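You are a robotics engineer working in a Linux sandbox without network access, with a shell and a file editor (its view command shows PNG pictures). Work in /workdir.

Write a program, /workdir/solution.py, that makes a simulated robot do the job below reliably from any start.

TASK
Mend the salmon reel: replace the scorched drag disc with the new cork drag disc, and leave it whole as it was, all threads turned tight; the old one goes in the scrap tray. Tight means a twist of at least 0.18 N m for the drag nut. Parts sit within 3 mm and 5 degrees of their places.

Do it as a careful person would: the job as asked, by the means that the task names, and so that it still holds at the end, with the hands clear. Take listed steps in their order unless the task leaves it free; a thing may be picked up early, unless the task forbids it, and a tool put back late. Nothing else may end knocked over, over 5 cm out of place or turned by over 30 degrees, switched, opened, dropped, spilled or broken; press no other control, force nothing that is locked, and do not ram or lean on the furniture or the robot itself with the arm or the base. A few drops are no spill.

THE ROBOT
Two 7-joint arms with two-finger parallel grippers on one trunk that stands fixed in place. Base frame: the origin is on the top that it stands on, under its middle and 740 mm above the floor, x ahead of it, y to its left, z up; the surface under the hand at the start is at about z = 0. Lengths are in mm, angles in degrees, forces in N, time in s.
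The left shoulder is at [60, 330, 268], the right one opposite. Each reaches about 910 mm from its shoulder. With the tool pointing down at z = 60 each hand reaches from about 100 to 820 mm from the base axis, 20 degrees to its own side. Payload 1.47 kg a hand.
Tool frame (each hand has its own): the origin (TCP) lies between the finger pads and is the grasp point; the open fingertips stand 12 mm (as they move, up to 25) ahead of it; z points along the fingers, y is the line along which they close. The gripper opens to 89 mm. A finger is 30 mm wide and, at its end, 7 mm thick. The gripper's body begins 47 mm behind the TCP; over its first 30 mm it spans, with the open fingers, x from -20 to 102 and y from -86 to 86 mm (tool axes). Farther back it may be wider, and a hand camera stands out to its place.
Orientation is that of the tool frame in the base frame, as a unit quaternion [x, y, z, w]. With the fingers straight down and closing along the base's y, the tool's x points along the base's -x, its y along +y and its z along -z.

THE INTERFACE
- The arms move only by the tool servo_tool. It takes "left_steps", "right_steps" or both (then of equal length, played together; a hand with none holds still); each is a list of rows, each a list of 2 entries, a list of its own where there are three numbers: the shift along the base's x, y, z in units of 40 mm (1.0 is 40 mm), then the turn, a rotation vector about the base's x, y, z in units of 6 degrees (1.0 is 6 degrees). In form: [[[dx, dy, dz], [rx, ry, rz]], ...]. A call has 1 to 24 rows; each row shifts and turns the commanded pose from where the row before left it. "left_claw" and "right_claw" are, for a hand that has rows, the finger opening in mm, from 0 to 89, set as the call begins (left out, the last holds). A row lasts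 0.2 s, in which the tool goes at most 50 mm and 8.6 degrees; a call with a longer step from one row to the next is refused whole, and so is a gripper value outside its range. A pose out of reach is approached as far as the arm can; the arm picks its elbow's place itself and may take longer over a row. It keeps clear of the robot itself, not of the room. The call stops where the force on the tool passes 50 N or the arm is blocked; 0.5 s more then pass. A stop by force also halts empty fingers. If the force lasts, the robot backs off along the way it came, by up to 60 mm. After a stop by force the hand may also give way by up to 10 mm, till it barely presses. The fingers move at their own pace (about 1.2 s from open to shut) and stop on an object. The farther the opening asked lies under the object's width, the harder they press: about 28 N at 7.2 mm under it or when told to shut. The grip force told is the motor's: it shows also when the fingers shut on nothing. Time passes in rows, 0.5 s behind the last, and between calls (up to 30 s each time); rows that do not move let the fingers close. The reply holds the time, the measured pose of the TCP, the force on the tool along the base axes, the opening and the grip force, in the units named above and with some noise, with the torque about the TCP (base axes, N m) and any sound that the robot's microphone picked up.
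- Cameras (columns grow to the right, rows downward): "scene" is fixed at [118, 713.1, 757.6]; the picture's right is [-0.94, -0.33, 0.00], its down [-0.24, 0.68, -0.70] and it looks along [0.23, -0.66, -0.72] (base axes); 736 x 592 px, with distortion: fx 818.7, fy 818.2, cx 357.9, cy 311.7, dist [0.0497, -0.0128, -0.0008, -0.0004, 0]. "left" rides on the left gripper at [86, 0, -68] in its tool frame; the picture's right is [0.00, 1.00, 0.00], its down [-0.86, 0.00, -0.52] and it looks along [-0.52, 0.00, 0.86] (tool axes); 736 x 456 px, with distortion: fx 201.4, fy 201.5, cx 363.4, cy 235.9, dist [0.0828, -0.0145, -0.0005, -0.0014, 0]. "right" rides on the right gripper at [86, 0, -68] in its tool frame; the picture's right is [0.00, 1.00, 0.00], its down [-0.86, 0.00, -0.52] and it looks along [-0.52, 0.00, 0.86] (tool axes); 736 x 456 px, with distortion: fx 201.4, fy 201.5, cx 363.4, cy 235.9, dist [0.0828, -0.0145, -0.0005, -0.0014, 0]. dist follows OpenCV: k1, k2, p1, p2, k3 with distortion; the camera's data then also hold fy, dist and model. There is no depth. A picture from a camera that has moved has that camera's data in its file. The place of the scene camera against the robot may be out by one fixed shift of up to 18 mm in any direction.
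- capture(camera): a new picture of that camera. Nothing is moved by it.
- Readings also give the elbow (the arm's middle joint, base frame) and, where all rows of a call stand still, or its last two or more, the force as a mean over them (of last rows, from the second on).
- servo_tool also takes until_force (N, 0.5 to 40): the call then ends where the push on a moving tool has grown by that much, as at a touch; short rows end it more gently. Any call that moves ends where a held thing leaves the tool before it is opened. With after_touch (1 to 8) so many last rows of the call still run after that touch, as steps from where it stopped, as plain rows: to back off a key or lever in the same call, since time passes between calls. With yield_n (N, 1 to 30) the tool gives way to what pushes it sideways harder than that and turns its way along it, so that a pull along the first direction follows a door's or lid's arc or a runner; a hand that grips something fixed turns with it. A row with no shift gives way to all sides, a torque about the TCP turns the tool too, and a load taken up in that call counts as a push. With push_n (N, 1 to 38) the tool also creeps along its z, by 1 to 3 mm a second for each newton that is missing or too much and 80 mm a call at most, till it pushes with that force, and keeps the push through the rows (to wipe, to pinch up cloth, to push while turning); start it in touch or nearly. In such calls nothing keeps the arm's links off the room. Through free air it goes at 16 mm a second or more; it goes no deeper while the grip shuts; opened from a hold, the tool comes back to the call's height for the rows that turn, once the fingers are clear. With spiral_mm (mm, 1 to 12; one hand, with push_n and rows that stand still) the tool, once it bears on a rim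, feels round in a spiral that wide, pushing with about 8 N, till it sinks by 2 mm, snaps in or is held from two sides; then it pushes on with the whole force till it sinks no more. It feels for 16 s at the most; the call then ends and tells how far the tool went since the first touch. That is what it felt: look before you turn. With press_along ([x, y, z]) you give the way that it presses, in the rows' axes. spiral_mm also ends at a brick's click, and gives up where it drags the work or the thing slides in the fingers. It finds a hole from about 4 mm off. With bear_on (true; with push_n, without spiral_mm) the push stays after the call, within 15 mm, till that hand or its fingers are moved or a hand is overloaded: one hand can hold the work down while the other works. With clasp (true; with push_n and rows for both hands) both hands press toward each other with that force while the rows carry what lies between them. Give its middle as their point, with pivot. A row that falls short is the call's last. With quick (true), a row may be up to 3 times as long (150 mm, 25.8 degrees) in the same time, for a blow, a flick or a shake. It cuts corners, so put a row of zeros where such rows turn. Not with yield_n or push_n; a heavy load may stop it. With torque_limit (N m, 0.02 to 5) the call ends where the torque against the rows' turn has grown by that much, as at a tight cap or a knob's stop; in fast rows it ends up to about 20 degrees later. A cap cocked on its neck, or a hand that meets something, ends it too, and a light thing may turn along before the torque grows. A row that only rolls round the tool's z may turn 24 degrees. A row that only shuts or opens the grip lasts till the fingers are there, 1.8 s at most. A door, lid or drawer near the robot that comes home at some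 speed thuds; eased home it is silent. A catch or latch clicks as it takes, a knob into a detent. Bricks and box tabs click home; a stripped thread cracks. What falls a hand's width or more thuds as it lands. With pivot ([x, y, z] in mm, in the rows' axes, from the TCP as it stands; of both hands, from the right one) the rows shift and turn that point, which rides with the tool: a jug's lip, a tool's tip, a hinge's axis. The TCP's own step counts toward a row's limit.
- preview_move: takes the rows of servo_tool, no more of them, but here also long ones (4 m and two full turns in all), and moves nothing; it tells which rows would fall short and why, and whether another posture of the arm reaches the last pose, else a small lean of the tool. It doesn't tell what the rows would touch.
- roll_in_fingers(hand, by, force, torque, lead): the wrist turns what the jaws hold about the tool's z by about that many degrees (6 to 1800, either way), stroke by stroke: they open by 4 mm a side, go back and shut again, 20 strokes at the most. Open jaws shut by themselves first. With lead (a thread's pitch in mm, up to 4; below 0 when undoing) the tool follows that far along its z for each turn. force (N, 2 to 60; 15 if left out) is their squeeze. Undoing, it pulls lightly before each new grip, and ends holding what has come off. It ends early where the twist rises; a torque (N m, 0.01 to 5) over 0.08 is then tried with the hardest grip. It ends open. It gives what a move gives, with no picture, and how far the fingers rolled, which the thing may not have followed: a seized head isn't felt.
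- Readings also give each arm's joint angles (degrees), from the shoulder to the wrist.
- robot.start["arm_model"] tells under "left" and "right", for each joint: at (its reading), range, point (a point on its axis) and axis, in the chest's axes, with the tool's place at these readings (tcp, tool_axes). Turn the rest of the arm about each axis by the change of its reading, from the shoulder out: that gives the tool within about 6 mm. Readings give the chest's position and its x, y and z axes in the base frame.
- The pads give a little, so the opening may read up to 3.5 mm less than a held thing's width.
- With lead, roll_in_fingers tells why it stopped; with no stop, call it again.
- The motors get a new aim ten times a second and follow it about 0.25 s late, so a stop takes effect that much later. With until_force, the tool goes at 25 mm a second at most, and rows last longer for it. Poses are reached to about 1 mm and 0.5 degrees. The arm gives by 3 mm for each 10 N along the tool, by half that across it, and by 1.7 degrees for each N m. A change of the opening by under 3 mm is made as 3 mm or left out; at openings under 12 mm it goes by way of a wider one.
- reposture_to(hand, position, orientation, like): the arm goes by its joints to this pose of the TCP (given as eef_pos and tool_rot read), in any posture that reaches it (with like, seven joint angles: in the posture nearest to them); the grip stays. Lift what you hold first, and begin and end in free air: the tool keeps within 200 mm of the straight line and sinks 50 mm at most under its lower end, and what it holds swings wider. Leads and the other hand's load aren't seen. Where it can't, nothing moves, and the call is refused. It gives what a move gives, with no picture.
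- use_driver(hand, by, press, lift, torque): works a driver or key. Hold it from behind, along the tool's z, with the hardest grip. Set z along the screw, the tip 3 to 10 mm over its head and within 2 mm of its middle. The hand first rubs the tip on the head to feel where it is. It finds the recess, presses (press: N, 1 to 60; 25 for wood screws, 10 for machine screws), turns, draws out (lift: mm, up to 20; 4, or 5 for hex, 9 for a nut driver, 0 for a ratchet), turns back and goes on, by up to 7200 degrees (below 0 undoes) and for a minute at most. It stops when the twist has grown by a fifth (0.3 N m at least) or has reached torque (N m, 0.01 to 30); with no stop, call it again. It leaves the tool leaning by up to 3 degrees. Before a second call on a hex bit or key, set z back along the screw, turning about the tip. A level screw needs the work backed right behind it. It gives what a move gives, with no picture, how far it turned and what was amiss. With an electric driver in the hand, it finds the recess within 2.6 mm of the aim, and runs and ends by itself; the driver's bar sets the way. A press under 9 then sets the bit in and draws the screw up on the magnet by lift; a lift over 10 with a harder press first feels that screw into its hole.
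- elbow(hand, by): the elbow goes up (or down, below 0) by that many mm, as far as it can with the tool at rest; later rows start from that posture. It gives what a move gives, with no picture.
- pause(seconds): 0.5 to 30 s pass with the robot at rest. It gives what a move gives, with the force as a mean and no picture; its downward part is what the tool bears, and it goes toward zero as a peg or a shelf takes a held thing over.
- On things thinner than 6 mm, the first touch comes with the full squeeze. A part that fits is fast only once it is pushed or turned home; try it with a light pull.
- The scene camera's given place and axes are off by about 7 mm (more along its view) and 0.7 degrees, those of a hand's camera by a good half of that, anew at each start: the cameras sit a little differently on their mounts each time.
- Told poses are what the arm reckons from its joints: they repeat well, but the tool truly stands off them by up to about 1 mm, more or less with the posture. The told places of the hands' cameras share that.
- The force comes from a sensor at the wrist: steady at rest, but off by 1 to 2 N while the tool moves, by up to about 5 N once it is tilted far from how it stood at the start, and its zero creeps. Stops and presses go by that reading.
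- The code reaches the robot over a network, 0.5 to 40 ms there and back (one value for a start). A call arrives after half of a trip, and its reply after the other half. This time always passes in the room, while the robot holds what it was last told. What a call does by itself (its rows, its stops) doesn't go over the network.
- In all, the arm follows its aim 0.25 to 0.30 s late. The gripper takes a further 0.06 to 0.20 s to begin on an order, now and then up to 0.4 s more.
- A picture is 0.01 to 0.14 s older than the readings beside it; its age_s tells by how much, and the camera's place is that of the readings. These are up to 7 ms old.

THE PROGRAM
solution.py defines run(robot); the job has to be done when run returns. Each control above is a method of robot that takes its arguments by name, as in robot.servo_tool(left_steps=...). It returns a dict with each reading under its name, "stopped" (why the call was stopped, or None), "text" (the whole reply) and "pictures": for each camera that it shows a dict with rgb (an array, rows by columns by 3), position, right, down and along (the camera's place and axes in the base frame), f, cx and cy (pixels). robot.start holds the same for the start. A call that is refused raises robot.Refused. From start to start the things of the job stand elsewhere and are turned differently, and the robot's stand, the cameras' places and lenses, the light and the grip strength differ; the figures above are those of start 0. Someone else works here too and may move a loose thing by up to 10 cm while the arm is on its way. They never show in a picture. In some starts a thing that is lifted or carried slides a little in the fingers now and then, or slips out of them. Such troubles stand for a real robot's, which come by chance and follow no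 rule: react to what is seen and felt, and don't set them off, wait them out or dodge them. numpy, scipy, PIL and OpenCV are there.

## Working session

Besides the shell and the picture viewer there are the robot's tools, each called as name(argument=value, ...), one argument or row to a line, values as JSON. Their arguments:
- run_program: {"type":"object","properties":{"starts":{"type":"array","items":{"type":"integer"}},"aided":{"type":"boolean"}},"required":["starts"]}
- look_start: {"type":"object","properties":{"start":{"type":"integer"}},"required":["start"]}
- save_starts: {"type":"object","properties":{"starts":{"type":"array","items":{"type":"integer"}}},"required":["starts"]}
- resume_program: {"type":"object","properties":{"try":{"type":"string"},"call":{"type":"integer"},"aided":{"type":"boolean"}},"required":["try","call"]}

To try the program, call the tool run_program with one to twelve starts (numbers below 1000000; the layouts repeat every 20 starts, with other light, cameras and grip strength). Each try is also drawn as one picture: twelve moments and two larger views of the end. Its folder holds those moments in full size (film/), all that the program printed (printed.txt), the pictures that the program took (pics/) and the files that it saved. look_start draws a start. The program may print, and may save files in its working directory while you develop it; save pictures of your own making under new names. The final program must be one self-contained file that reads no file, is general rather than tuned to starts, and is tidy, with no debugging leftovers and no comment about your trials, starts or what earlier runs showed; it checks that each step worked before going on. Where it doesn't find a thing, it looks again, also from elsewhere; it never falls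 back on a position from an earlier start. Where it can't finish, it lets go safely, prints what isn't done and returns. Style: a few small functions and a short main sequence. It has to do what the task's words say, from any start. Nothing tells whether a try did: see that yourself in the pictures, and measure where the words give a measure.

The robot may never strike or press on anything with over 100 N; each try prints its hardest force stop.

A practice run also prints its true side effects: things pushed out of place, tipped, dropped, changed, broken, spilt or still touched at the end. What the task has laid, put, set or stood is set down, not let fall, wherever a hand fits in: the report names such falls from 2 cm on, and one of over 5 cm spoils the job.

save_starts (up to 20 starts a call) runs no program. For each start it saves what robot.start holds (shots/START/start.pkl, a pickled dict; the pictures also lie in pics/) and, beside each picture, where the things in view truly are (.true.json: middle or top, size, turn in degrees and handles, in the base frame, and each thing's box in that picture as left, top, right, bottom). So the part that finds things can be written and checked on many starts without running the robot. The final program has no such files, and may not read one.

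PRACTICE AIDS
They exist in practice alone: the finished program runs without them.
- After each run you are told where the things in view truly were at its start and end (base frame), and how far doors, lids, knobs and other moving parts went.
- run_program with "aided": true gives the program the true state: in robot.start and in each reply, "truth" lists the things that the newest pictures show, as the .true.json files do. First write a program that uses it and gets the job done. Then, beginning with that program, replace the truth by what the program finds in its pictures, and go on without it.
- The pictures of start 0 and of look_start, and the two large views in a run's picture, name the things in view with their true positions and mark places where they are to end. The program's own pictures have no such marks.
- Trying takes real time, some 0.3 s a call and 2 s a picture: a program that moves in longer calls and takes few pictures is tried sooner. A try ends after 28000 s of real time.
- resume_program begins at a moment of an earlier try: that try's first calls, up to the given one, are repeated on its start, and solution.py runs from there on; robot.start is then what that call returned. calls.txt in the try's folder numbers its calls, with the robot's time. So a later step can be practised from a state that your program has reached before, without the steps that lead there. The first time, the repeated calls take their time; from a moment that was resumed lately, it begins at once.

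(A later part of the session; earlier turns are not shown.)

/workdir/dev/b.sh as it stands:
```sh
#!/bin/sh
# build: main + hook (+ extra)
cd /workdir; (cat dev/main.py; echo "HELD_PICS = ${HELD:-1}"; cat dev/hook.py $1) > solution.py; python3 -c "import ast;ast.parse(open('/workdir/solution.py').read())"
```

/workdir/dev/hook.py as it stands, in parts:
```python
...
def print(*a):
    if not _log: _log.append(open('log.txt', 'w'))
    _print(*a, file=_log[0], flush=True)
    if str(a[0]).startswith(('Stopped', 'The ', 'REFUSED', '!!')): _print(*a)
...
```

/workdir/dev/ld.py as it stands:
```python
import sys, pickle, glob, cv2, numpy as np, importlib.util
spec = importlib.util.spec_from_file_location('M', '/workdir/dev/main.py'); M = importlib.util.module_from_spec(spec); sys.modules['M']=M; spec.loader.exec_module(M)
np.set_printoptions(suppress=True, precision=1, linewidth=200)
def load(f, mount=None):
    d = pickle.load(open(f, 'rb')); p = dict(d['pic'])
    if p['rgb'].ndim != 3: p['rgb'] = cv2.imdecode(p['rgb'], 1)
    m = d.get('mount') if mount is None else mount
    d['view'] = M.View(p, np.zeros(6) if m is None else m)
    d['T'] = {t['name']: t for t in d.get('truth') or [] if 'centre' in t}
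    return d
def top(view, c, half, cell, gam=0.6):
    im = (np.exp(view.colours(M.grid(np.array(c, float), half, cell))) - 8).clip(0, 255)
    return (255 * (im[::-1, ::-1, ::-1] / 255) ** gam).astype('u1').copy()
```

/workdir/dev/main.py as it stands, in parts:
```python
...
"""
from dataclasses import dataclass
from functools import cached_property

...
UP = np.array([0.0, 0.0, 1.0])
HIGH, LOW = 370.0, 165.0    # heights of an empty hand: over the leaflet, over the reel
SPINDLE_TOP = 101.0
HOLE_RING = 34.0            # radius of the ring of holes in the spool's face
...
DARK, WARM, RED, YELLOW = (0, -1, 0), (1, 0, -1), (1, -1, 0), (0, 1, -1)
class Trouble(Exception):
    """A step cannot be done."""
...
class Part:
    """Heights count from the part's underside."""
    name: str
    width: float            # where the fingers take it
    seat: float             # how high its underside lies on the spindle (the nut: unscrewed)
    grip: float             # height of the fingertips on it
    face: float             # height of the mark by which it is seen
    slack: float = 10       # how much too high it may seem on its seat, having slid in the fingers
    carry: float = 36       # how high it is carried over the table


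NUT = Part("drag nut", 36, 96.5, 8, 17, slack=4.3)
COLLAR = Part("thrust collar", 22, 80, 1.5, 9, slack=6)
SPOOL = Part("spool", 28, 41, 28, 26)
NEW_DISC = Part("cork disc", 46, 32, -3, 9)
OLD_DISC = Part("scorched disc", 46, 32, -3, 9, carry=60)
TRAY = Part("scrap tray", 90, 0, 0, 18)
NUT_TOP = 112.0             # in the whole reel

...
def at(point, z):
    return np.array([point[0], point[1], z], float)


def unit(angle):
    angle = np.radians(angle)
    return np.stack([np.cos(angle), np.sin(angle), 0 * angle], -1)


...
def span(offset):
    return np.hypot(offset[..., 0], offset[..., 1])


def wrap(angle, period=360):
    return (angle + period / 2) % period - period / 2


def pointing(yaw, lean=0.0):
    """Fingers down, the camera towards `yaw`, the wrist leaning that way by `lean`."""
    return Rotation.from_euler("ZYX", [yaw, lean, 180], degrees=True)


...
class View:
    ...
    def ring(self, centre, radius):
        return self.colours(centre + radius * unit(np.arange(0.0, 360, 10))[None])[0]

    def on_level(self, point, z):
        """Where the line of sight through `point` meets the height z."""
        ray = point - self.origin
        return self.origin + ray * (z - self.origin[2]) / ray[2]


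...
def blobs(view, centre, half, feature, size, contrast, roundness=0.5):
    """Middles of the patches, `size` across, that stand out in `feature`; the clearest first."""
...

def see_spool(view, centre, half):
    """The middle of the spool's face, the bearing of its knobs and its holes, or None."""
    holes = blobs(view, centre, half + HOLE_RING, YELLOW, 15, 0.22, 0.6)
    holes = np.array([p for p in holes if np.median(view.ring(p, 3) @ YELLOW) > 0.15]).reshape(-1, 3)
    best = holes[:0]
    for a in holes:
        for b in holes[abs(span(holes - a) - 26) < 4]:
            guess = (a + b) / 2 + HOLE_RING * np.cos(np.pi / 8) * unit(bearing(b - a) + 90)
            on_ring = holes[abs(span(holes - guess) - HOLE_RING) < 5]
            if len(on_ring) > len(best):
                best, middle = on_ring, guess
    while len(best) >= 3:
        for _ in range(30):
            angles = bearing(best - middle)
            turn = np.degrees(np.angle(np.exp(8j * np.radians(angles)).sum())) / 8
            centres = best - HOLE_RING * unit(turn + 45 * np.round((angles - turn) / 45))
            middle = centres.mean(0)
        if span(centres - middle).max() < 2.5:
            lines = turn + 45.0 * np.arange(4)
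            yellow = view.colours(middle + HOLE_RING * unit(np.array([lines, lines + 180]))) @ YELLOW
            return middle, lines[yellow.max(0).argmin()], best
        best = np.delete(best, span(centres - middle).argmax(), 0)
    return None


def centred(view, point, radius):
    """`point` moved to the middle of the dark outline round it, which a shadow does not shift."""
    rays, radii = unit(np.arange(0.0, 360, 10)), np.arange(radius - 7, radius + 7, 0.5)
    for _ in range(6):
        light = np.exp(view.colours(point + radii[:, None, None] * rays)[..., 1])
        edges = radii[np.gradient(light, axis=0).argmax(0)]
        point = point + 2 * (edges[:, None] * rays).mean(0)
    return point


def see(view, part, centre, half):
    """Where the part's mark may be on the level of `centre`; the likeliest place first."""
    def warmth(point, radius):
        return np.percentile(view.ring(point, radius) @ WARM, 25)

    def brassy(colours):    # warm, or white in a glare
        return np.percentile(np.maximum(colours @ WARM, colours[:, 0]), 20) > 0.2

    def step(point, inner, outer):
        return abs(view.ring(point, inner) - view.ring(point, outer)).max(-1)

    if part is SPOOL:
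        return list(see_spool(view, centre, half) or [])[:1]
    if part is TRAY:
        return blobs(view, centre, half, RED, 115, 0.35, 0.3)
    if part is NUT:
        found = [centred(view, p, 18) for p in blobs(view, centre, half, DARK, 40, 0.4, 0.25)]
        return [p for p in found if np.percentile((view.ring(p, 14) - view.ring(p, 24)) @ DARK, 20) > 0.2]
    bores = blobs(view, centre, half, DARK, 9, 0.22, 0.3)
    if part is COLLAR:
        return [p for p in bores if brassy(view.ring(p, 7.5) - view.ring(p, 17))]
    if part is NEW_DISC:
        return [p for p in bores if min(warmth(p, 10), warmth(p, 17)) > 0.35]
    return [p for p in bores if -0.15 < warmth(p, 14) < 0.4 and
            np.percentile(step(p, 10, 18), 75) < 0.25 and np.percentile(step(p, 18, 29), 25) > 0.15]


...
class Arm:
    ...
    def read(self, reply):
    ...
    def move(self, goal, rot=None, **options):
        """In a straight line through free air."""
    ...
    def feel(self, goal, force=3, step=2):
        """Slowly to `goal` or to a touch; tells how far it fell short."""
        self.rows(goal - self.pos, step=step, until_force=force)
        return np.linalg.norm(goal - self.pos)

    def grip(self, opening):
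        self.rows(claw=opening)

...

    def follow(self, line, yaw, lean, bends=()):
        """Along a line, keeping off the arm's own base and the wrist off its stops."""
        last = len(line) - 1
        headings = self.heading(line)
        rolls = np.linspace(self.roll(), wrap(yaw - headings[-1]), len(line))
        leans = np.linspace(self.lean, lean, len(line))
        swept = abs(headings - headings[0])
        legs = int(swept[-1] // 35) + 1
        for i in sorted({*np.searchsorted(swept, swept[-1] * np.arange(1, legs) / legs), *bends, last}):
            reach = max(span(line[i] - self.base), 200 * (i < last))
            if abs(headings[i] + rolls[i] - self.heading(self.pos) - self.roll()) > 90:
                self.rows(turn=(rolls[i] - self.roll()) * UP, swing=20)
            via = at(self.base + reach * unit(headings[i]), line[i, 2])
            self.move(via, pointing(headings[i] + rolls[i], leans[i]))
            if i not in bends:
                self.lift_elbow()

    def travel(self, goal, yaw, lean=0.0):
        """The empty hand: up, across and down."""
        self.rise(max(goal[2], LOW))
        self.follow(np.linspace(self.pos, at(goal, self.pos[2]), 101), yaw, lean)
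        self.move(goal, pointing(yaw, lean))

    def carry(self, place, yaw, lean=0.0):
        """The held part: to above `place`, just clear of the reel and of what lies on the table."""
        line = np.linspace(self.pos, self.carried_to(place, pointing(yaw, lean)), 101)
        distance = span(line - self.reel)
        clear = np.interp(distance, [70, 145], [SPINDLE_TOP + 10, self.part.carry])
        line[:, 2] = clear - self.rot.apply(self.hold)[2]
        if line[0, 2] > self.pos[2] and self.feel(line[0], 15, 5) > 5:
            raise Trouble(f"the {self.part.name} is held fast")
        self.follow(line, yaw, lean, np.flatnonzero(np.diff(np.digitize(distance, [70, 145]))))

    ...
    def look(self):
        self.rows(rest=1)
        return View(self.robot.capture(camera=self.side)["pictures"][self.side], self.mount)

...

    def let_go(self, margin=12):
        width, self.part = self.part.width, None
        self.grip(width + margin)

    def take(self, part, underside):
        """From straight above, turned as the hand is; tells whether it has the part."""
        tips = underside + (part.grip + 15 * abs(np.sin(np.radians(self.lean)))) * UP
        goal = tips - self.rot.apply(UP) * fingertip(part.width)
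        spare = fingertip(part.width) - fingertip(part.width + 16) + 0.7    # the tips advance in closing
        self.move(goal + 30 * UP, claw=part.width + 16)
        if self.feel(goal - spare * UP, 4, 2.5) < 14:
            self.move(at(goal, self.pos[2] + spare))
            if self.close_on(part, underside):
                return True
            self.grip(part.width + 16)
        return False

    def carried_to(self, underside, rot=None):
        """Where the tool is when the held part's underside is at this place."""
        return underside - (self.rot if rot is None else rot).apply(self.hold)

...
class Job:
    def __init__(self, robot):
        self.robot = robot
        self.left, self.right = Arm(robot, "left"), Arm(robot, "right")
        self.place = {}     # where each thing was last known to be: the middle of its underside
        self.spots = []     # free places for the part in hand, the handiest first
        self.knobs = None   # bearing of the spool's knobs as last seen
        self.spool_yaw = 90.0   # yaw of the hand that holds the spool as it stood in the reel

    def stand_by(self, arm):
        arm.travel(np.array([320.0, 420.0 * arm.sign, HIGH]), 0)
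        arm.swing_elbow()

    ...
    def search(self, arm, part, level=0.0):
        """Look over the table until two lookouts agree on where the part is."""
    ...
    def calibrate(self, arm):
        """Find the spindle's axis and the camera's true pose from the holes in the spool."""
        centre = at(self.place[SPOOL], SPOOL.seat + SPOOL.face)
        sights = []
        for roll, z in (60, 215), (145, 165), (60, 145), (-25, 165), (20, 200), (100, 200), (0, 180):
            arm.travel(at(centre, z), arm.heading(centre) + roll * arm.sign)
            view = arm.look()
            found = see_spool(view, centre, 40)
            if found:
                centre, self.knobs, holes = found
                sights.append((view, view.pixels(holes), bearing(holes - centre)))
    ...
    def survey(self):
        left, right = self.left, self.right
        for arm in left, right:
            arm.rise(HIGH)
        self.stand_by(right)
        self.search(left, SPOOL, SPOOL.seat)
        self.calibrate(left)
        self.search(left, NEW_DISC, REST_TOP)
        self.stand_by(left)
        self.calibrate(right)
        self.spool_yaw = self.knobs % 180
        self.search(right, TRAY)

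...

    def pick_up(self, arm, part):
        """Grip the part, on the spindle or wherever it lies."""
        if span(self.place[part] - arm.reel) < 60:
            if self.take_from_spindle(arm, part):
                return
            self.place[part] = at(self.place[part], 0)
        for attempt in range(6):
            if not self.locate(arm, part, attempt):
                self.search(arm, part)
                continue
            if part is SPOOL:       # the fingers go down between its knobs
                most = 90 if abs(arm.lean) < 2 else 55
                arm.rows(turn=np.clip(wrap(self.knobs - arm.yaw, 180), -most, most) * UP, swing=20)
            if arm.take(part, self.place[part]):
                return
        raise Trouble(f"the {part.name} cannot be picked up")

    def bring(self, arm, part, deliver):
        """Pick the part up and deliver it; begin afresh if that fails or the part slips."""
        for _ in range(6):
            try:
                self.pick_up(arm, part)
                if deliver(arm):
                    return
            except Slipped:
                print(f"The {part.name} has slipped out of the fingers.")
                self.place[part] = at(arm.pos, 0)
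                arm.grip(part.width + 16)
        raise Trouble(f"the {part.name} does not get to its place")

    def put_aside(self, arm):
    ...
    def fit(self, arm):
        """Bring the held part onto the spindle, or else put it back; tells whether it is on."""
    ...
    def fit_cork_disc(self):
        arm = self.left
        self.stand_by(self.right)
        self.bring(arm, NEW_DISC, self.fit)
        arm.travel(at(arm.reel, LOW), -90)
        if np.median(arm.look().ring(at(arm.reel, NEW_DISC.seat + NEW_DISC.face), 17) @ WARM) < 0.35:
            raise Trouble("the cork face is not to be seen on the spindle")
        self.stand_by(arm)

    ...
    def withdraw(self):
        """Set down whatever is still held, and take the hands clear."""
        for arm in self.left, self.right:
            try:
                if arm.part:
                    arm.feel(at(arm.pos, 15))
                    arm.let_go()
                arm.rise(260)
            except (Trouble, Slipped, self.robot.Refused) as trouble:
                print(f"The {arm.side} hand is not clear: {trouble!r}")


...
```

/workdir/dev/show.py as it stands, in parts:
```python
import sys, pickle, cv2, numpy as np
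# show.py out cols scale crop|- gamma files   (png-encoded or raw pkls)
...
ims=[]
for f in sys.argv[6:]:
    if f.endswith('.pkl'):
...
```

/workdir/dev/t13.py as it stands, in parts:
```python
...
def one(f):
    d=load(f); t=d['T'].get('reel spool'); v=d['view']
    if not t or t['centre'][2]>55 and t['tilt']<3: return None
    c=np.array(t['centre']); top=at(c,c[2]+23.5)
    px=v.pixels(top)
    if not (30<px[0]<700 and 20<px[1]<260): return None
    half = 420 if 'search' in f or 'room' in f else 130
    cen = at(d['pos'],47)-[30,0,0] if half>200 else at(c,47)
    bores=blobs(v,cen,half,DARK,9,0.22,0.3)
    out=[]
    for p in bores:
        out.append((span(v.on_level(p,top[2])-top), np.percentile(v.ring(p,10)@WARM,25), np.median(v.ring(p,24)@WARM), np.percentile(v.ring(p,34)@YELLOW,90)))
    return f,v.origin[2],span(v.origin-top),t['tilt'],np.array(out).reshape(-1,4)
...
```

```bash
cd /workdir; cp dev/main.py dev/main_039.py; python3 - <<'E'
s=open('dev/main.py').read()
def rep(a,b,n=1):
    global s
    assert s.count(a)==n,(a,s.count(a))
    s=s.replace(a,b)
rep('from dataclasses import dataclass\n','from copy import copy\nfrom dataclasses import dataclass\n')
rep('''SPOOL = Part("spool", 28, 41, 28, 26)''','''SPOOL = Part("spool", 28, 41, 28, 39, clear=72)''')
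rep('''    carry: float = 36       # how high it is carried over the table
''','''    carry: float = 36       # how high it is carried over the table
    clear: float = 120      # how far from the spindle it may come down to the height of the frame
''')
rep('''TRAY = Part("scrap tray", 90, 0, 0, 18)''','''TRAY = Part("scrap tray", 90, 0, 0, 18)
REEL = Part("reel", 112, 41, 0, 26)     # seen by the holes in its spool''')
rep('''        return self.origin + ray * (z - self.origin[2]) / ray[2]
''','''        return self.origin + ray * (z - self.origin[2]) / ray[..., 2:]

    def turned(self, turn, pivot):
        """The same picture, as of a world turned about `pivot`."""
        view = copy(self)
        view.origin, view.axes = pivot + turn.apply(self.origin - pivot), turn.as_matrix() @ self.axes
        return view
''')
rep('''def see_spool(view, centre, half):
    """The middle of the spool's face, the bearing of its knobs and its holes, or None."""
    holes = blobs(view, centre, half + HOLE_RING, YELLOW, 15, 0.22, 0.6)
    holes = np.array([p for p in holes if np.median(view.ring(p, 3) @ YELLOW) > 0.15]).reshape(-1, 3)
''','''def see_holes(view, centre, half, roundness=0.6):
    """The holes in the spool's face, through which the yellow line shows."""
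    holes = blobs(view, centre, half + HOLE_RING, YELLOW, 15, 0.22, roundness)
    return np.array([p for p in holes if np.median(view.ring(p, 3) @ YELLOW) > 0.15]).reshape(-1, 3)


def see_spool(view, centre, half):
    """The middle of the level spool's face, the bearing of its knobs and its holes, or None."""
    holes = see_holes(view, centre, half)
''')
rep('''def centred(view''','''def spool_tilt(view, hub, face):
    """The tilt about the hub's top that puts the holes on their ring round `face`."""
    holes = see_holes(view, face, 10, 0.3)

    def misfit(x):
        back = Rotation.from_rotvec([*-x, 0])
        seen = view.turned(back, hub).on_level(hub + back.apply(holes - hub), face[2])
        return span(seen - face) - HOLE_RING

    if len(holes) < 3:
        return Rotation.identity()
    fits = [least_squares(misfit, x, loss="soft_l1") for x in 0.3 * unit(np.arange(0.0, 360, 90))[:, :2]]
    return Rotation.from_rotvec([*min(fits, key=lambda fit: fit.cost).x, 0])


def centred(view''')
rep('''    if part is SPOOL:
        return list(see_spool''','''    if part is REEL:
        return list(see_spool''')
rep('''    if part is COLLAR:
        return [p for p in bores if brassy''','''    if part is SPOOL:       # a bare hub on a blue face with yellow holes
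        return [p for p in bores if warmth(p, 10) > -0.35 > np.median(view.ring(p, 24) @ WARM) and
                np.percentile(view.ring(p, HOLE_RING) @ YELLOW, 90) > 0.1]
    if part is COLLAR:
        return [p for p in bores if brassy''')
rep('''centre = at(self.place[SPOOL], SPOOL.seat + SPOOL.face)''','''centre = at(self.place[REEL], REEL.seat + REEL.face)''')
rep('''self.search(left, SPOOL, SPOOL.seat)''','''self.search(left, REEL, REEL.seat)''')
open('dev/main.py','w').write(s)
E
cat > dev/t14.py <<'E'
import sys; sys.path.insert(0,'dev')
from ld import *
from M import *
import os
for g in sys.argv[1:]:
  fs=sorted(glob.glob(g)); T={}
  for a,b in zip(fs,fs[1:]):
    if os.path.dirname(a)!=os.path.dirname(b): continue
    A,B=load(a),load(b); t=B['T'].get('reel spool') or A['T'].get('reel spool')
    if not t or (t['centre'][2]>55 and t['tilt']<3) or not 80<A['pos'][2]-B['pos'][2]<115 and not 60<A['pos'][2]-B['pos'][2]<115: continue
    c=np.array(t['centre'])
    if span(B['pos']-c)>60: continue
    far,near=A['view'],B['view']
    pa=see(far,SPOOL,at(c,39),130); pb=pa and see(near,SPOOL,pa[0],25)
    if not pb: print(a,'MISS',len(pa),t['tilt']); continue
    levels=np.arange(0.,70); gaps=np.array([span(far.on_level(pa[0],z)-near.on_level(pb[0],z)) for z in levels+39])
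    mark=near.on_level(pb[0],levels[np.argmin(gaps-1.3*(levels==0))]+39); face=mark-13*UP
    tilt=spool_tilt(near,mark,face); f=see_spool(near.turned(tilt.inv(),mark),face,12)
    mid=mark-tilt.apply(15.5*UP)
    print(a[5:],len(pa),len(pb),'lvl',round(mark[2]-39),'gap %.1f'%gaps.min(),'err',mid-c,'tilt %.1f'%np.degrees(tilt.magnitude()),t['tilt'],f and (round(float(wrap(f[1]-t['yaw'],180)),1),round(float(span(f[0]-face)),1)))
E
python3 dev/t14.py 'runs/03[79]*/*r_locate.pkl' 'runs/04*/*r_locate.pkl'
```

```text
037_start10/309_r_locate.pkl 1 1 lvl 0 gap 0.4 err [-0.5  1.4 -0.5] tilt 0.4 0 (-0.2, 0.3)
037_start2/310_r_locate.pkl 1 1 lvl 0 gap 0.5 err [-0.3  0.3 -0.5] tilt 0.5 0 (-0.5, 0.0)
037_start20/237_r_locate.pkl 1 1 lvl 0 gap 1.2 err [-0.2  0.1 -0.5] tilt 0.9 0 (0.8, 0.1)
037_start20/264_r_locate.pkl 1 1 lvl 0 gap 1.0 err [-0.1  0.8 -0.5] tilt 0.8 0 (0.3, 0.1)
037_start20/357_r_locate.pkl 1 1 lvl 0 gap 0.7 err [ 0.3  0.7 -0.5] tilt 1.1 0 (0.9, 0.2)
037_start24/316_r_locate.pkl 1 1 lvl 0 gap 0.6 err [-0.   0.3 -0.5] tilt 0.6 0 (0.3, 0.2)
037_start27/316_r_locate.pkl 1 1 lvl 0 gap 0.8 err [ 0.6 -0.3 -0.5] tilt 0.6 0 (0.6, 0.1)
037_start31/313_r_locate.pkl 1 1 lvl 0 gap 1.0 err [ 0.1  0.6 -0.5] tilt 1.2 0 (-0.7, 0.2)
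037_start33/317_r_locate.pkl 1 1 lvl 0 gap 0.7 err [ 0.1  0.1 -0.5] tilt 1.1 0 (-0.7, 0.2)
037_start34/318_r_locate.pkl 1 1 lvl 0 gap 1.1 err [ 0.3 -0.8 -0.5] tilt 1.1 0 (0.1, 0.1)
037_start38/310_r_locate.pkl 1 1 lvl 0 gap 1.1 err [-0.3  0.5 -0.5] tilt 0.5 0 (-0.2, 0.1)
037_start38/327_r_locate.pkl 1 1 lvl 0 gap 1.2 err [-0.4 -0.2 -0.5] tilt 1.2 0 (-0.8, 0.2)
037_start6/319_r_locate.pkl 1 1 lvl 0 gap 0.4 err [ 0.3  0.1 -0.5] tilt 1.2 0 (-0.1, 0.1)
037_start9/299_r_locate.pkl 1 1 lvl 0 gap 0.3 err [ 1.4 -0.6 -0.5] tilt 0.7 0 (-0.3, 0.1)
039_start24/307_r_locate.pkl 1 1 lvl 0 gap 0.7 err [-0.6 -0.1 -0.5] tilt 1.2 0 (0.3, 0.2)
039_start41/300_r_locate.pkl 1 1 lvl 0 gap 0.9 err [ 0.1 -0.4 -0.5] tilt 0.7 0 (-0.1, 0.1)
039_start43/300_r_locate.pkl 1 1 lvl 0 gap 0.6 err [-0.3 -0.2 -0.5] tilt 0.4 0 (0.9, 0.1)
039_start44/313_r_locate.pkl 1 1 lvl 0 gap 1.1 err [-1.3 -0.2 -0.5] tilt 1.4 0 (-0.5, 0.1)
039_start45/311_r_locate.pkl 1 1 lvl 0 gap 0.9 err [-0.2 -0.1 -0.5] tilt 1.1 0 (0.1, 0.1)
039_start45/328_r_locate.pkl 1 1 lvl 0 gap 1.8 err [-0.7 -0.2 -0.5] tilt 1.2 0 (0.6, 0.2)
039_start48/348_r_locate.pkl 1 1 lvl 0 gap 0.3 err [-0.3  0.3 -0.5] tilt 0.6 0 (0.2, 0.1)
039_start50/308_r_locate.pkl 1 1 lvl 0 gap 0.1 err [ 0.3  0.2 -0.5] tilt 0.7 0 (0.2, 0.1)
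039_start52/303_r_locate.pkl 1 1 lvl 0 gap 0.7 err [-0.2  1.1 -0.5] tilt 1.4 0 (0.1, 0.2)
039_start52/343_r_locate.pkl 1 1 lvl 10 gap 0.3 err [ 0.  -1.6 -2.7] tilt 18.3 17 (-0.9, 0.3)
039_start52/366_r_locate.pkl 1 1 lvl 11 gap 0.3 err [ 0.3 -1.  -1.7] tilt 18.1 17 (-0.8, 0.2)
039_start52/387_r_locate.pkl 1 1 lvl 12 gap 0.1 err [ 0.3 -0.6 -0.7] tilt 18.2 17 (-0.8, 0.1)
039_start52/409_r_locate.pkl 1 1 lvl 11 gap 0.2 err [ 0.2 -1.2 -1.7] tilt 18.4 17 (-0.8, 0.2)
039_start52/432_r_locate.pkl 1 1 lvl 10 gap 0.1 err [ 0.3 -1.6 -2.7] tilt 18.5 17 (-0.8, 0.3)
039_start55/296_r_locate.pkl 1 1 lvl 0 gap 1.1 err [-0.8  0.1 -0.5] tilt 0.8 0 (0.3, 0.1)
039_start57/312_r_locate.pkl 1 1 lvl 0 gap 0.5 err [ 0.5 -0.4 -0.5] tilt 1.3 0 (-0.3, 0.2)
039_start59/297_r_locate.pkl 1 1 lvl 0 gap 0.1 err [-0.4 -0.3 -0.5] tilt 0.7 0 (-0.4, 0.1)
041_start41/012_r_locate.pkl 1 1 lvl 0 gap 0.6 err [ 2.2 -1.9 -3.5] tilt 2.3 4 (0.7, 0.1)
041_start41/034_r_locate.pkl 1 1 lvl 0 gap 0.6 err [ 2.8 -0.  -4.4] tilt 5.2 5 (0.3, 0.3)
042_start41/012_r_locate.pkl 1 1 lvl 0 gap 0.8 err [ 2.1 -1.9 -3.5] tilt 2.7 4 (0.5, 0.3)
042_start41/034_r_locate.pkl 1 1 lvl 0 gap 0.4 err [ 2.5 -2.1 -4.5] tilt 4.0 5 (0.0, 0.1)
042_start41/117_r_locate.pkl 1 1 lvl 21 gap 0.3 err [-0.7  0.5 -1.1] tilt 38.8 39 (4.6, 0.2)
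042_start41/180_r_locate.pkl 1 1 lvl 21 gap 0.1 err [-0.1  0.5 -1.2] tilt 38.2 39 (4.4, 0.1)
```

```bash
cd /workdir; python3 - <<'E'
s=open('dev/main.py').read()
def rep(a,b,n=1):
    global s
    assert s.count(a)==n,(a,s.count(a))
    s=s.replace(a,b)
rep('''    if part is NEW_DISC:
        return [p for p in bores if min(warmth(p, 10), warmth(p, 17)) > 0.35]
    return [p for p in bores if -0.15 < warmth(p, 14) < 0.4 and
            np.percentile(step(p, 10, 18), 75) < 0.25 and np.percentile(step(p, 18, 29), 25) > 0.15]
''','''    grey = [p for p in bores if -0.15 < warmth(p, 14) < 0.4 and
            np.percentile(step(p, 10, 18), 75) < 0.25 and np.percentile(step(p, 18, 29), 25) > 0.15]
    if part is NEW_DISC:    # its cork face, or else its steel back outside the red tray
        return ([p for p in bores if shows_cork(view, p)] or
                [p for p in grey if np.median(view.ring(p, 29) @ RED) < 0.35])
    return grey
''')
rep('''def see(view, part, centre, half):''','''def shows_cork(view, point):
    return min(np.percentile(view.ring(point, radius) @ WARM, 25) for radius in (10, 17)) > 0.35


def see(view, part, centre, half):''')
# slow, low carrying
rep('''    def follow(self, line, yaw, lean, bends=()):''','''    def follow(self, line, yaw, lean, bends=(), step=40):''')
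rep('''            self.move(via, pointing(headings[i] + rolls[i], leans[i]))''','''            self.move(via, pointing(headings[i] + rolls[i], leans[i]), step=step)''')
rep('''        """The held part: to above `place`, just clear''','''        """The held part: slowly to above `place`, just clear''')
rep('''        distance = span(line - self.reel)
        clear = np.interp(distance, [70, 145], [SPINDLE_TOP + 10, self.part.carry])
''','''        distance, stations = span(line - self.reel), [66, self.part.clear, 130, 145]
        clear = np.interp(distance, stations, [SPINDLE_TOP + 10, 60, 60, self.part.carry])
''')
rep('''np.flatnonzero(np.diff(np.digitize(distance, [70, 145]))))''','''np.flatnonzero(np.diff(np.digitize(distance, stations))), 12)''')
rep('''    def take(self, part, underside):
        """From straight above, turned as the hand is; tells whether it has the part."""
        tips = underside + (part.grip + 15 * abs(np.sin(np.radians(self.lean)))) * UP
''','''    def take(self, part, underside, axis=UP):
        """Along the part's axis, turned as the hand is; tells whether it has the part."""
        tips = underside + (part.grip + 15 * abs(self.rot.inv().apply(axis)[0])) * axis
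''')
rep('''        self.move(goal + 30 * UP, claw=part.width + 16)
        if self.feel(goal - spare * UP, 4, 2.5) < 14:
            self.move(at(goal, self.pos[2] + spare))
''','''        self.move(goal + 30 * axis, claw=part.width + 16)
        if self.feel(goal - spare * axis, 4, 2.5) < 14:
            self.move(goal + ((self.pos - goal) @ axis + spare) * axis)
''')
rep('''        self.knobs = None   # bearing of the spool's knobs as last seen
''','''        self.knobs = None   # bearing of the spool's knobs as last seen
        self.tilt = None    # and how the spool was tilted
        self.face_down = False  # whether the cork disc was last seen from the back
''')
rep('''        if part is SPOOL:
            self.knobs = (see_spool(near, mark, 12) or (mark, self.knobs))[1]
        return gaps.min() < 4
''','''        self.face_down = part is NEW_DISC and not shows_cork(near, mark)
        if part is SPOOL:
            face = self.place[part] + REEL.face * UP
            self.tilt = spool_tilt(near, mark, face)
            self.place[part] = mark - self.tilt.apply(part.face * UP)
            self.knobs = (see_spool(near.turned(self.tilt.inv(), mark), face, 12) or (face, self.knobs))[1]
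        return gaps.min() < 4
''')
rep('''            if arm.take(part, self.place[part]):
                return
''','''            if part is SPOOL and np.degrees(self.tilt.magnitude()) > 8:
                self.lay_flat(arm)
            elif arm.take(part, self.place[part]):
                return
''')
rep('''    def pick_up(self, arm, part):''','''    def lay_flat(self, arm):
        """Take the leaning spool, the hand tilted to it as far as the arm allows, and set it down level."""
        underside, axis, upright = self.place[SPOOL], self.tilt.apply(UP), arm.rot
        turn = self.tilt * pointing(arm.yaw + wrap(self.knobs - arm.yaw, 180)) * upright.inv()
        for share in np.linspace(1, 0, 11):
            rot = Rotation.from_rotvec(share * turn.as_rotvec()) * upright
            if np.linalg.norm(underside - rot.apply(300 * UP) - at(arm.base, 268)) > 215:   # wrist to shoulder
                break
        arm.move(underside + 110 * axis, rot)
        if arm.take(SPOOL, underside, axis):
            arm.feel(arm.pos + 50 * UP, 15, 5)
            arm.move(arm.pos, upright, swing=3)
            arm.carry(self.spots[0], arm.yaw, arm.lean)
            arm.put_down()
        arm.move(arm.pos + 60 * UP, upright)
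        self.place[SPOOL] = at(arm.pos, 0)

    def hand_over(self, giver):
        """Pass the disc, held by its back, to the other hand, which so has it the right way up."""
        taker = self.right if giver is self.left else self.left
        middle, axis = np.array([300, 0, HIGH]), unit(90.0 * taker.sign)
        for arm, yaw in (giver, 90 * taker.sign), (taker, 0):       # their fingers cross
            arm.travel(middle + 170 * unit(90.0 * arm.sign), yaw, arm.lean)
            level = Rotation.from_euler("x", -90 * arm.sign, degrees=True) * arm.rot
            arm.move(arm.carried_to(middle, level) if arm.part else middle + 90 * axis, level, swing=4)
        passed = taker.take(NEW_DISC, middle - NEW_DISC.face * axis, axis)
        empty, holder = (giver, taker) if passed else (taker, giver)
        empty.let_go()
        empty.move(empty.pos + 60 * unit(90.0 * empty.sign))
        empty.move(middle + 200 * unit(90.0 * empty.sign), pointing(0))
        self.stand_by(empty)
        self.face_down = not passed
        return holder

    def pick_up(self, arm, part):''')
rep('''    def let_go(self, margin=12):
        width, self.part = self.part.width, None
        self.grip(width + margin)
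''','''    def let_go(self, margin=12):
        self.part = None
        self.grip(min(self.opening + margin, 89))

    def put_down(self):
        """Lower the held part onto whatever is under it."""
        self.feel(at(self.pos, 15))
        self.let_go()
''')
rep('''                    arm.feel(at(arm.pos, 15))
                    arm.let_go()
''','''                    arm.put_down()
''')
rep('''                self.pick_up(arm, part)
                if deliver(arm):
                    return
''','''                self.pick_up(arm, part)
                if self.face_down:
                    arm = self.hand_over(arm)
                    arm.move(at(arm.reel, 300), pointing(-90 * arm.sign), swing=4)
                if self.face_down:
                    raise Trouble("the cork disc cannot be turned over")
                if deliver(arm):
                    return arm
''')
rep('''        arm = self.left
        self.stand_by(self.right)
        self.bring(arm, NEW_DISC, self.fit)
        arm.travel(at(arm.reel, LOW), -90)
        if np.median(arm.look().ring(at(arm.reel, NEW_DISC.seat + NEW_DISC.face), 17) @ WARM) < 0.35:
''','''        self.stand_by(self.right)
        arm = self.bring(self.left, NEW_DISC, self.fit)
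        arm.travel(at(arm.reel, LOW), -90 * arm.sign)
        if np.median(arm.look().ring(at(arm.reel, NEW_DISC.seat + NEW_DISC.face), 17) @ WARM) < 0.35:
''')
open('dev/main.py','w').write(s)
E
cat > dev/t15.py <<'E'
import sys; sys.path.insert(0,'dev')
from ld import *
from M import *
from multiprocessing import Pool
def one(f):
    d=load(f); v=d['view']; T=d['T']
    half = 420 if 'search' in f or 'room' in f else 130
    out=[]
    for lvl in (9,) + ((64,) if half<200 else ()):
        cen = at(d['pos'],lvl)-[30,0,0]
        bores=blobs(v,cen,half,DARK,9,0.22,0.3)
        for p in see(v,OLD_DISC,cen,half):
            if np.median(v.ring(p,29)@RED)<0.35:
                near=[n for n,t in T.items() if span(v.on_level(p,t['centre'][2]+4)-np.array(t['centre']))<12]
                out.append((p.round().tolist(),near))
    return f,out
fs=[f for g in sys.argv[1:] for f in sorted(glob.glob(g))]
with Pool(2) as P:
    for f,o in P.map(one,fs):
        if o: print(f,o)
print(len(fs))
E
python3 dev/t15.py 'runs/03[79]*/*_l_locate.pkl' 'runs/03[79]*/*_search.pkl' | cut -c1-200; sed -n '/==.*calibrate/p' runs/039_start56/log.txt
python3 dev/mk.py 039_start56 308 'job.place[NEW_DISC] = at(left.pos, 0); job.stand_by = (lambda f: lambda arm: None if arm is right and not hasattr(job, "_a") and not setattr(job, "_a", 1) else f(arm))(job.stand_by)
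job.fit_cork_disc()'
```

```text
runs/039_start56/315_l_locate.pkl [([176.0, 190.0, 9.0], ['cork drag disc'])]
runs/037_start20/014_l_search.pkl [([-148.0, 62.0, 9.0], [])]
runs/037_start27/083_r_search.pkl [([-17.0, 29.0, 9.0], [])]
runs/039_start52/039_l_search.pkl [([-125.0, 339.0, 9.0], [])]
runs/039_start52/382_r_search.pkl [([-21.0, 29.0, 9.0], [])]
runs/039_start56/321_l_search.pkl [([173.0, 191.0, 9.0], ['cork drag disc'])]
runs/039_start56/326_l_search.pkl [([172.0, 191.0, 9.0], ['cork drag disc'])]
runs/039_start56/332_l_search.pkl [([174.0, 191.0, 9.0], ['cork drag disc'])]
runs/039_start56/339_l_search.pkl [([171.0, 191.0, 9.0], ['cork drag disc'])]
runs/039_start56/344_l_search.pkl [([173.0, 191.0, 9.0], ['cork drag disc'])]
runs/039_start56/360_l_search.pkl [([171.0, 190.0, 9.0], ['cork drag disc'])]
226
   == calibrate ([2.44, -1.58, -2.0, 0.0, -0.01, 0.19], [210.03, 50.2, 0.0], np.float64(89.86224220724577))
   == calibrate ([0.95, -4.69, 8.84, -0.4, -0.21, -0.08], [209.88, 50.26, 0.0], np.float64(90.13524423309813))
```

resume_program(
  try="039_start56",
  call=308,
  aided=true,
)

```text
start 56: the program ran to its end; ended at 795 s after 134 calls; force stops 0; side effects: none; picture: runs/043_start56/film.png
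truly, at the start (base frame, mm): cork drag disc middle [216.0, 323.0, 18.0], turned -99.0 degrees; reel spool middle [210.0, 50.0, 64.0], turned -90.0 degrees; thrust collar middle [210.0, 50.0, 84.0], turned -90.0 degrees; drag nut middle [210.0, 50.0, 101.0], turned -90.0 degrees; reel scrap top [280.0, -260.0, 4.0], turned -90.0 degrees; reel leaflet middle [528.0, -38.0, 133.0], turned -86.0 degrees; disc rest middle [216.0, 323.0, 7.0], turned -99.0 degrees; scrap tray middle [280.0, -260.0, 11.0], turned -90.0 degrees
truly, at the end (base frame, mm): cork drag disc middle [175.0, 190.0, 5.0], turned -152.0 degrees; reel spool middle [258.0, -100.0, 24.0], turned -90.0 degrees; thrust collar middle [210.0, -487.0, 5.0], turned -90.0 degrees; drag nut middle [265.0, -400.0, 12.0], turned 62.0 degrees; scorched drag disc middle [281.0, -262.0, 9.0], turned -96.0 degrees; reel scrap top [280.0, -260.0, 4.0], turned -90.0 degrees; disc rest middle [216.0, 323.0, 7.0], turned -99.0 degrees; scrap tray middle [280.0, -260.0, 11.0], turned -90.0 degrees
!! Traceback (most recent call last):
  File "solution.py", line 920, in run
    job.fit_cork_disc()
    ~~~~~~~~~~~~~~~~~^^
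  File "solution.py", line 791, in fit_cork_disc
    arm = self.bring(self.left, NEW_DISC, self.fit)
  File "solution.py", line 659, in bring
    self.pick_up(arm, part)
    ~~~~~~~~~~~~^^^^^^^^^^^
  File "solution.py", line 653, in pick_up
    raise Trouble(f"the {part.name} cannot be picked up")
<run_path>.Trouble: the cork disc cannot be picked up
```

```bash
cd /workdir; ls runs | tail -3; grep -v "travel/\|follow/" runs/043_start56/log.txt | cut -c1-170 | head -70
```

```text
041_start41
042_start41
043_start56
      > left hand out of reach, approached as far as the arm can: row 1
  5   661 l new/locate/grip                    [209.3 120.9 209.9] e[-179.9    0.3] f[-1.   0.3 -0.3] t-0.01 w70.0 j[75, -46, -18, 156, -14, 69, -112] 
  6   662 l new/locate/look                    [209.3 120.9 209.9] e[-179.9    0.3] f[-0.8  0.4 -0.2] t-0.01 w70.0 j[75, -46, -18, 156, -14, 69, -112] 
  7 PIC new/locate/look
      TRUTH cork drag disc [175. 190.   5.] yaw -152.0 tilt 180
      TRUTH reel spool [ 258. -100.   24.] yaw -90.0 tilt 0
      TRUTH thrust collar [ 210. -487.    5.] yaw -90.0 tilt 0
      TRUTH drag nut [ 265. -400.   12.] yaw 62.0 tilt 0
      TRUTH scorched drag disc [ 281. -262.    9.] yaw -96.0 tilt 0
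      TRUTH disc rest [216. 323.   7.] yaw -99.0 tilt 0
      TRUTH reel leaflet [528. -38. 133.] yaw -86.0 tilt 0
      TRUTH scrap tray [ 280. -260.   11.] yaw -90.0 tilt 0
 10   666 l new/locate/grip                    [176.  190.4  99.3] e[-135.3   -0.2] f[-1.2  0.4  0.1] t-0.01 w70.0 j[62, -60, -18, 181, -18, 60, -73] 
 11   667 l new/locate/look                    [176.  190.4  99.4] e[-135.3   -0.2] f[-1.2  0.5 -0.1] t0.0 w70.0 j[62, -60, -18, 181, -18, 60, -73] 
 12 PIC new/locate/look
   == locate ('cork disc', False, array([209.6, 121. ,   0. ]))
 17   674 l new/search/look                    [269.5 130.4 369.8] e[-0.1 -0.3] f[-1.2  0.2 -0.6] t-0.01 w70.0 j[14, -39, 19, 125, 12, 92, 29] 
 18 PIC new/search/look
 22   678 l new/search/look                    [290.4 299.6 369.9] e[ 0.1 -0. ] f[-1.1  0.3 -0.4] t-0.01 w70.0 j[10, -47, -1, 131, -1, 96, 9] 
 23 PIC new/search/look
   == search ('cork disc', array([172.1, 191.4,   0. ]))
 27   685 l new/locate/grip                    [171.9 190.9 208.5] e[-135.1   -0.1] f[-0.7  0.2 -0.3] t-0.01 w70.0 j[60, -67, -7, 165, -6, 82, -77] 
 28   686 l new/locate/look                    [171.9 190.9 208.6] e[-135.1   -0.1] f[-0.9  0.1 -0.4] t-0.01 w70.0 j[60, -67, -7, 165, -6, 82, -77] 
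 29 PIC new/locate/look
 32   689 l new/locate/grip                    [174.9 190.5  98.9] e[-135.2    0. ] f[-0.7  0.6 -0.1] t-0.01 w70.0 j[62, -61, -18, 181, -18, 60, -72] 
 33   690 l new/locate/look                    [174.9 190.4  99. ] e[-135.2   -0.1] f[-1.   0.6 -0.2] t0.0 w70.0 j[62, -61, -18, 181, -18, 60, -72] 
 34 PIC new/locate/look
   == locate ('cork disc', False, array([172.1, 191.4,   0. ]))
 39   697 l new/search/look                    [269.8 130.1 370.4] e[-0.3 -0.2] f[-0.9  0.4  0. ] t0.0 w70.0 j[14, -39, 19, 125, 12, 92, 29] 
 40 PIC new/search/look
 44   701 l new/search/look                    [290.2 299.2 370.4] e[0.  0.5] f[-1.   0.4 -0.2] t-0.01 w70.0 j[10, -46, -1, 131, -1, 96, 9] 
 45 PIC new/search/look
   == search ('cork disc', array([172.6, 191.2,   0. ]))
 49   708 l new/locate/grip                    [172.1 191.2 209.4] e[-135.     0.3] f[-0.9  0.4  0. ] t-0.01 w70.0 j[60, -67, -7, 165, -6, 82, -77] 
 50   709 l new/locate/look                    [172.1 191.2 209.3] e[-135.1    0.3] f[-0.8  0.3  0.1] t-0.01 w70.0 j[60, -67, -7, 165, -6, 82, -77] 
 51 PIC new/locate/look
 54   712 l new/locate/grip                    [175.6 190.4  98.9] e[-135.5    0.2] f[-0.9  0.4 -0.3] t-0.02 w70.0 j[64, -61, -20, 181, -20, 60, -71] 
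 55   713 l new/locate/look                    [175.6 190.4  99. ] e[-135.5    0.1] f[-0.9  0.6  0. ] t-0.02 w70.0 j[64, -61, -20, 181, -20, 60, -71] 
 56 PIC new/locate/look
   == locate ('cork disc', False, array([172.6, 191.2,   0. ]))
 61   720 l new/search/look                    [269.9 130.4 370.2] e[ 0.  -0.1] f[-0.8  0.2 -0.1] t-0.01 w70.0 j[17, -38, 17, 125, 11, 92, 31] 
 62 PIC new/search/look
 66   724 l new/search/look                    [290.8 300.2 370.9] e[ 0.2 -0.1] f[-0.9  0.5 -0.2] t-0.02 w70.0 j[12, -47, -3, 131, -2, 96, 10] 
 67 PIC new/search/look
   == search ('cork disc', array([172.1, 191. ,   0. ]))
 71   732 l new/locate/grip                    [172.3 190.9 208.6] e[-135.    -0.2] f[-0.8  0.2  0.1] t0.0 w70.0 j[62, -67, -8, 165, -8, 82, -75] 
 72   733 l new/locate/look                    [172.3 190.9 208.6] e[-135.    -0.2] f[-0.8  0.4  0.1] t0.0 w70.0 j[62, -67, -8, 165, -8, 82, -75] 
 73 PIC new/locate/look
 76   736 l new/locate/grip                    [175.4 190.4  99.6] e[-134.8    0.1] f[-0.7  0.4 -0.3] t0.0 w70.0 j[64, -62, -20, 181, -20, 61, -71] 
 77   736 l new/locate/look                    [175.3 190.5  99.6] e[-134.8    0.1] f[-0.7  0.3 -0.2] t0.0 w70.0 j[64, -62, -20, 181, -20, 61, -71] 
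 78 PIC new/locate/look
   == locate ('cork disc', False, array([172.1, 191. ,   0. ]))
 83   744 l new/search/look                    [269.7 129.8 369.9] e[0.1 0.1] f[-1.3  0.  -0.3] t-0.01 w70.0 j[17, -38, 17, 125, 11, 92, 31] 
 84 PIC new/search/look
 88   748 l new/search/look                    [290.  299.8 370.2] e[-0.1 -0.3] f[-1.1  0.4 -0.4] t-0.01 w70.0 j[12, -47, -2, 131, -2, 95, 10] 
 89 PIC new/search/look
   == search ('cork disc', array([171.9, 190.8,   0. ]))
 93   755 l new/locate/grip                    [171.4 190.5 208.5] e[-135.    -0.2] f[-1.2  0.3 -0.3] t-0.01 w70.0 j[62, -67, -8, 165, -7, 82, -75] 
 94   756 l new/locate/look                    [171.4 190.5 208.6] e[-135.    -0.2] f[-1.1  0.4 -0.1] t-0.01 w70.0 j[62, -67, -8, 165, -7, 82, -75] 
 95 PIC new/locate/look
 98   759 l new/locate/grip                    [175.3 190.9  99.4] e[-135.    -0.3] f[-0.8  0.3  0.1] t0.0 w70.0 j[65, -62, -22, 181, -22, 61, -70] 
 99   760 l new/locate/look                    [175.4 190.9  99.4] e[-135.    -0.3] f[-0.9  0.6  0.1] t0.0 w70.0 j[65, -62, -22, 181, -22, 61, -70] 
100 PIC new/locate/look
   == locate ('cork disc', False, array([171.9, 190.8,   0. ]))
105   767 l new/search/look                    [269.1 130.  370. ] e[ 0.1 -0.2] f[-1.1  0.6 -0.3] t-0.01 w70.0 j[18, -38, 17, 125, 10, 92, 32] 
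106 PIC new/search/look
110   771 l new/search/look                    [290.1 299.3 370. ] e[0.  0.1] f[-1.   0.4  0. ] t-0.01 w70.0 j[15, -47, -4, 131, -3, 96, 12] 
111 PIC new/search/look
   == search ('cork disc', array([172.2, 191.3,   0. ]))
115   778 l new/locate/grip                    [172.9 191.7 208.6] e[-135.2   -0.3] f[-1.1  0.3 -0.3] t0.0 w70.0 j[64, -67, -10, 165, -9, 82, -74] 
```

```bash
cd /workdir; python3 dev/show.py a.png 2 1 - 1 runs/043_start56/029_l_locate.pkl runs/043_start56/034_l_locate.pkl; python3 - <<'E'
import sys; sys.path.insert(0,'/workdir/dev')
from ld import *
from M import *
np.set_printoptions(precision=2)
for f in '029','034':
    v=load(f'runs/043_start56/{f}_l_locate.pkl')['view']
    for p in blobs(v,np.array([175,190,9.]),25,DARK,9,0.22,0.3):
        st=lambda a,b: abs(v.ring(p,a)-v.ring(p,b)).max(-1)
        print(p,np.percentile(v.ring(p,14)@WARM,25),np.percentile(st(10,18),[25,50,75]),np.percentile(st(18,29),[10,25,50,75]), np.percentile(st(20,26),[10,25,50,75]))
E
```

```text
[175.46 190.94   9.  ] -0.03165155649185181 [0.03 0.05 0.06] [0.23 0.25 0.34 0.41] [0.23 0.28 0.41 0.49]
[174.32 189.6    9.  ] -0.007319803349673748 [0.02 0.04 0.08] [0.06 0.12 0.16 0.21] [0.15 0.19 0.23 0.34]
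```

View /workdir/a.png

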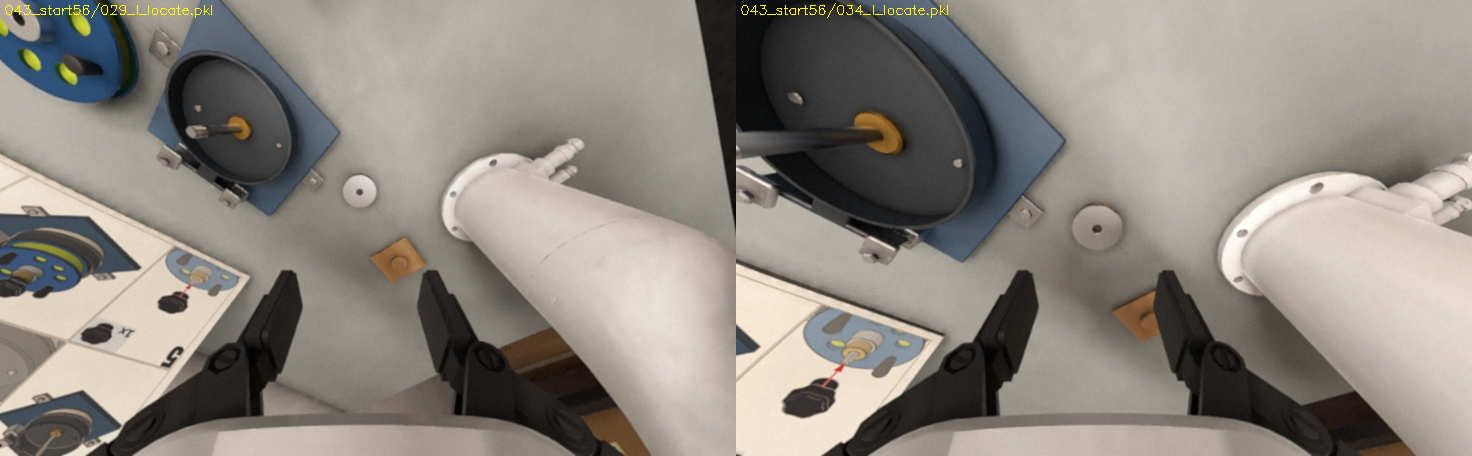

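```bash
cd /workdir; python3 - <<'E'
s=open('dev/main.py').read()
def rep(a,b,n=1):
    global s
    assert s.count(a)==n,(a,s.count(a))
    s=s.replace(a,b)
rep('''        return abs(view.ring(point, inner) - view.ring(point, outer)).max(-1)
''','''        return np.ptp([view.ring(point, radius) for radius in range(inner, outer + 1)], axis=0).max(-1)
''')
open('dev/main.py','w').write(s)
E
python3 dev/t15.py 'runs/043*/0[0-5]*_l_locate.pkl' 'runs/03[79]*/*_l_locate.pkl' 'runs/03[79]*/*_search.pkl' | cut -c1-200; python3 - <<'E'
import sys; sys.path.insert(0,'/workdir/dev')
from ld import *
from M import *
n=0
for f in sorted(glob.glob('/workdir/runs/03[579]*/*_scrap.pkl')):
    d=load(f); t=d['T'].get('scorched drag disc'); v=d['view']
    if t and t['centre'][2]<12:
        n+=1
        c=at(t['centre'],13); r=see(v,OLD_DISC,c,20)
        st=lambda a,b: np.ptp([v.ring(c,r) for r in range(a,b+1)],axis=0).max(-1)
        print(len(r), '%.2f %.2f'%(np.percentile(st(10,18),75), np.percentile(st(18,29),25)), end=' | ')
E
python3 dev/mk.py 039_start56 308 'job.place[NEW_DISC] = at(left.pos, 0)
job.fit_cork_disc()'
```

```text
runs/043_start56/007_l_locate.pkl [([176.0, 190.0, 9.0], ['cork drag disc'])]
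runs/043_start56/012_l_locate.pkl [([174.0, 190.0, 9.0], ['cork drag disc'])]
runs/043_start56/029_l_locate.pkl [([175.0, 191.0, 9.0], ['cork drag disc'])]
runs/043_start56/034_l_locate.pkl [([174.0, 190.0, 9.0], ['cork drag disc'])]
runs/043_start56/051_l_locate.pkl [([176.0, 191.0, 9.0], ['cork drag disc'])]
runs/043_start56/056_l_locate.pkl [([174.0, 190.0, 9.0], ['cork drag disc'])]
runs/039_start56/315_l_locate.pkl [([176.0, 190.0, 9.0], ['cork drag disc'])]
runs/037_start2/012_l_search.pkl [([-163.0, 235.0, 9.0], [])]
runs/037_start2/046_l_search.pkl [([319.0, 684.0, 9.0], [])]
runs/037_start20/019_l_search.pkl [([-131.0, 97.0, 9.0], [])]
runs/037_start24/014_l_search.pkl [([294.0, 719.0, 9.0], [])]
runs/037_start24/045_l_search.pkl [([416.0, 688.0, 9.0], [])]
runs/037_start27/083_r_search.pkl [([-17.0, 29.0, 9.0], [])]
runs/037_start38/015_l_search.pkl [([450.0, 686.0, 9.0], [])]
runs/037_start6/010_l_search.pkl [([439.0, 87.0, 9.0], [])]
runs/037_start9/015_l_search.pkl [([434.0, 721.0, 9.0], [])]
runs/037_start9/040_l_search.pkl [([456.0, 125.0, 9.0], [])]
runs/037_start9/045_l_search.pkl [([438.0, 725.0, 9.0], [])]
runs/039_start24/014_l_search.pkl [([457.0, 633.0, 9.0], [])]
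runs/039_start48/015_l_search.pkl [([417.0, 708.0, 9.0], [])]
runs/039_start52/014_l_search.pkl [([457.0, 702.0, 9.0], []), ([-138.0, 485.0, 9.0], [])]
runs/039_start52/039_l_search.pkl [([-125.0, 339.0, 9.0], [])]
runs/039_start52/044_l_search.pkl [([475.0, 695.0, 9.0], [])]
runs/039_start52/382_r_search.pkl [([-21.0, 29.0, 9.0], [])]
runs/039_start56/321_l_search.pkl [([173.0, 191.0, 9.0], ['cork drag disc'])]
runs/039_start56/326_l_search.pkl [([172.0, 191.0, 9.0], ['cork drag disc'])]
runs/039_start56/332_l_search.pkl [([174.0, 191.0, 9.0], ['cork drag disc'])]
runs/039_start56/339_l_search.pkl [([171.0, 191.0, 9.0], ['cork drag disc'])]
runs/039_start56/344_l_search.pkl [([173.0, 191.0, 9.0], ['cork drag disc'])]
runs/039_start56/360_l_search.pkl [([171.0, 190.0, 9.0], ['cork drag disc']), ([400.0, 961.0, 9.0], [])]
runs/039_start57/015_l_search.pkl [([455.0, 685.0, 9.0], []), ([449.0, 703.0, 9.0], []), ([351.0, 671.0, 9.0], []), ([331.0, 665.0, 9.0], [])]
runs/039_start57/047_l_search.pkl [([373.0, 726.0, 9.0], []), ([449.0, 699.0, 9.0], [])]
232
1 0.08 0.47 | 1 0.08 0.46 | 1 0.15 0.55 | 1 0.13 0.56 | 1 0.15 0.53 | 1 0.11 0.48 | 1 0.12 0.51 | 1 0.16 0.50 | 1 0.14 0.51 | 1 0.11 0.50 | 1 0.08 0.46 | 1 0.15 0.50 | 1 0.10 0.51 | 1 0.11 0.52 | 1 0.12 0.47 | 1 0.16 0.52 | 1 0.11 0.48 | 1 0.18 0.61 | 1 0.11 0.53 | 1 0.19 0.59 | 1 0.12 0.50 | 1 0.13 0.52 | 1 0.14 0.44 | 1 0.14 0.48 | 1 0.10 0.45 | 1 0.12 0.52 | 1 0.11 0.49 | 1 0.14 0.47 | 1 0.16 0.52 | 1 0.13 0.54 | 1 0.11 0.47 | 1 0.18 0.49 | 1 0.13 0.51 | 
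```

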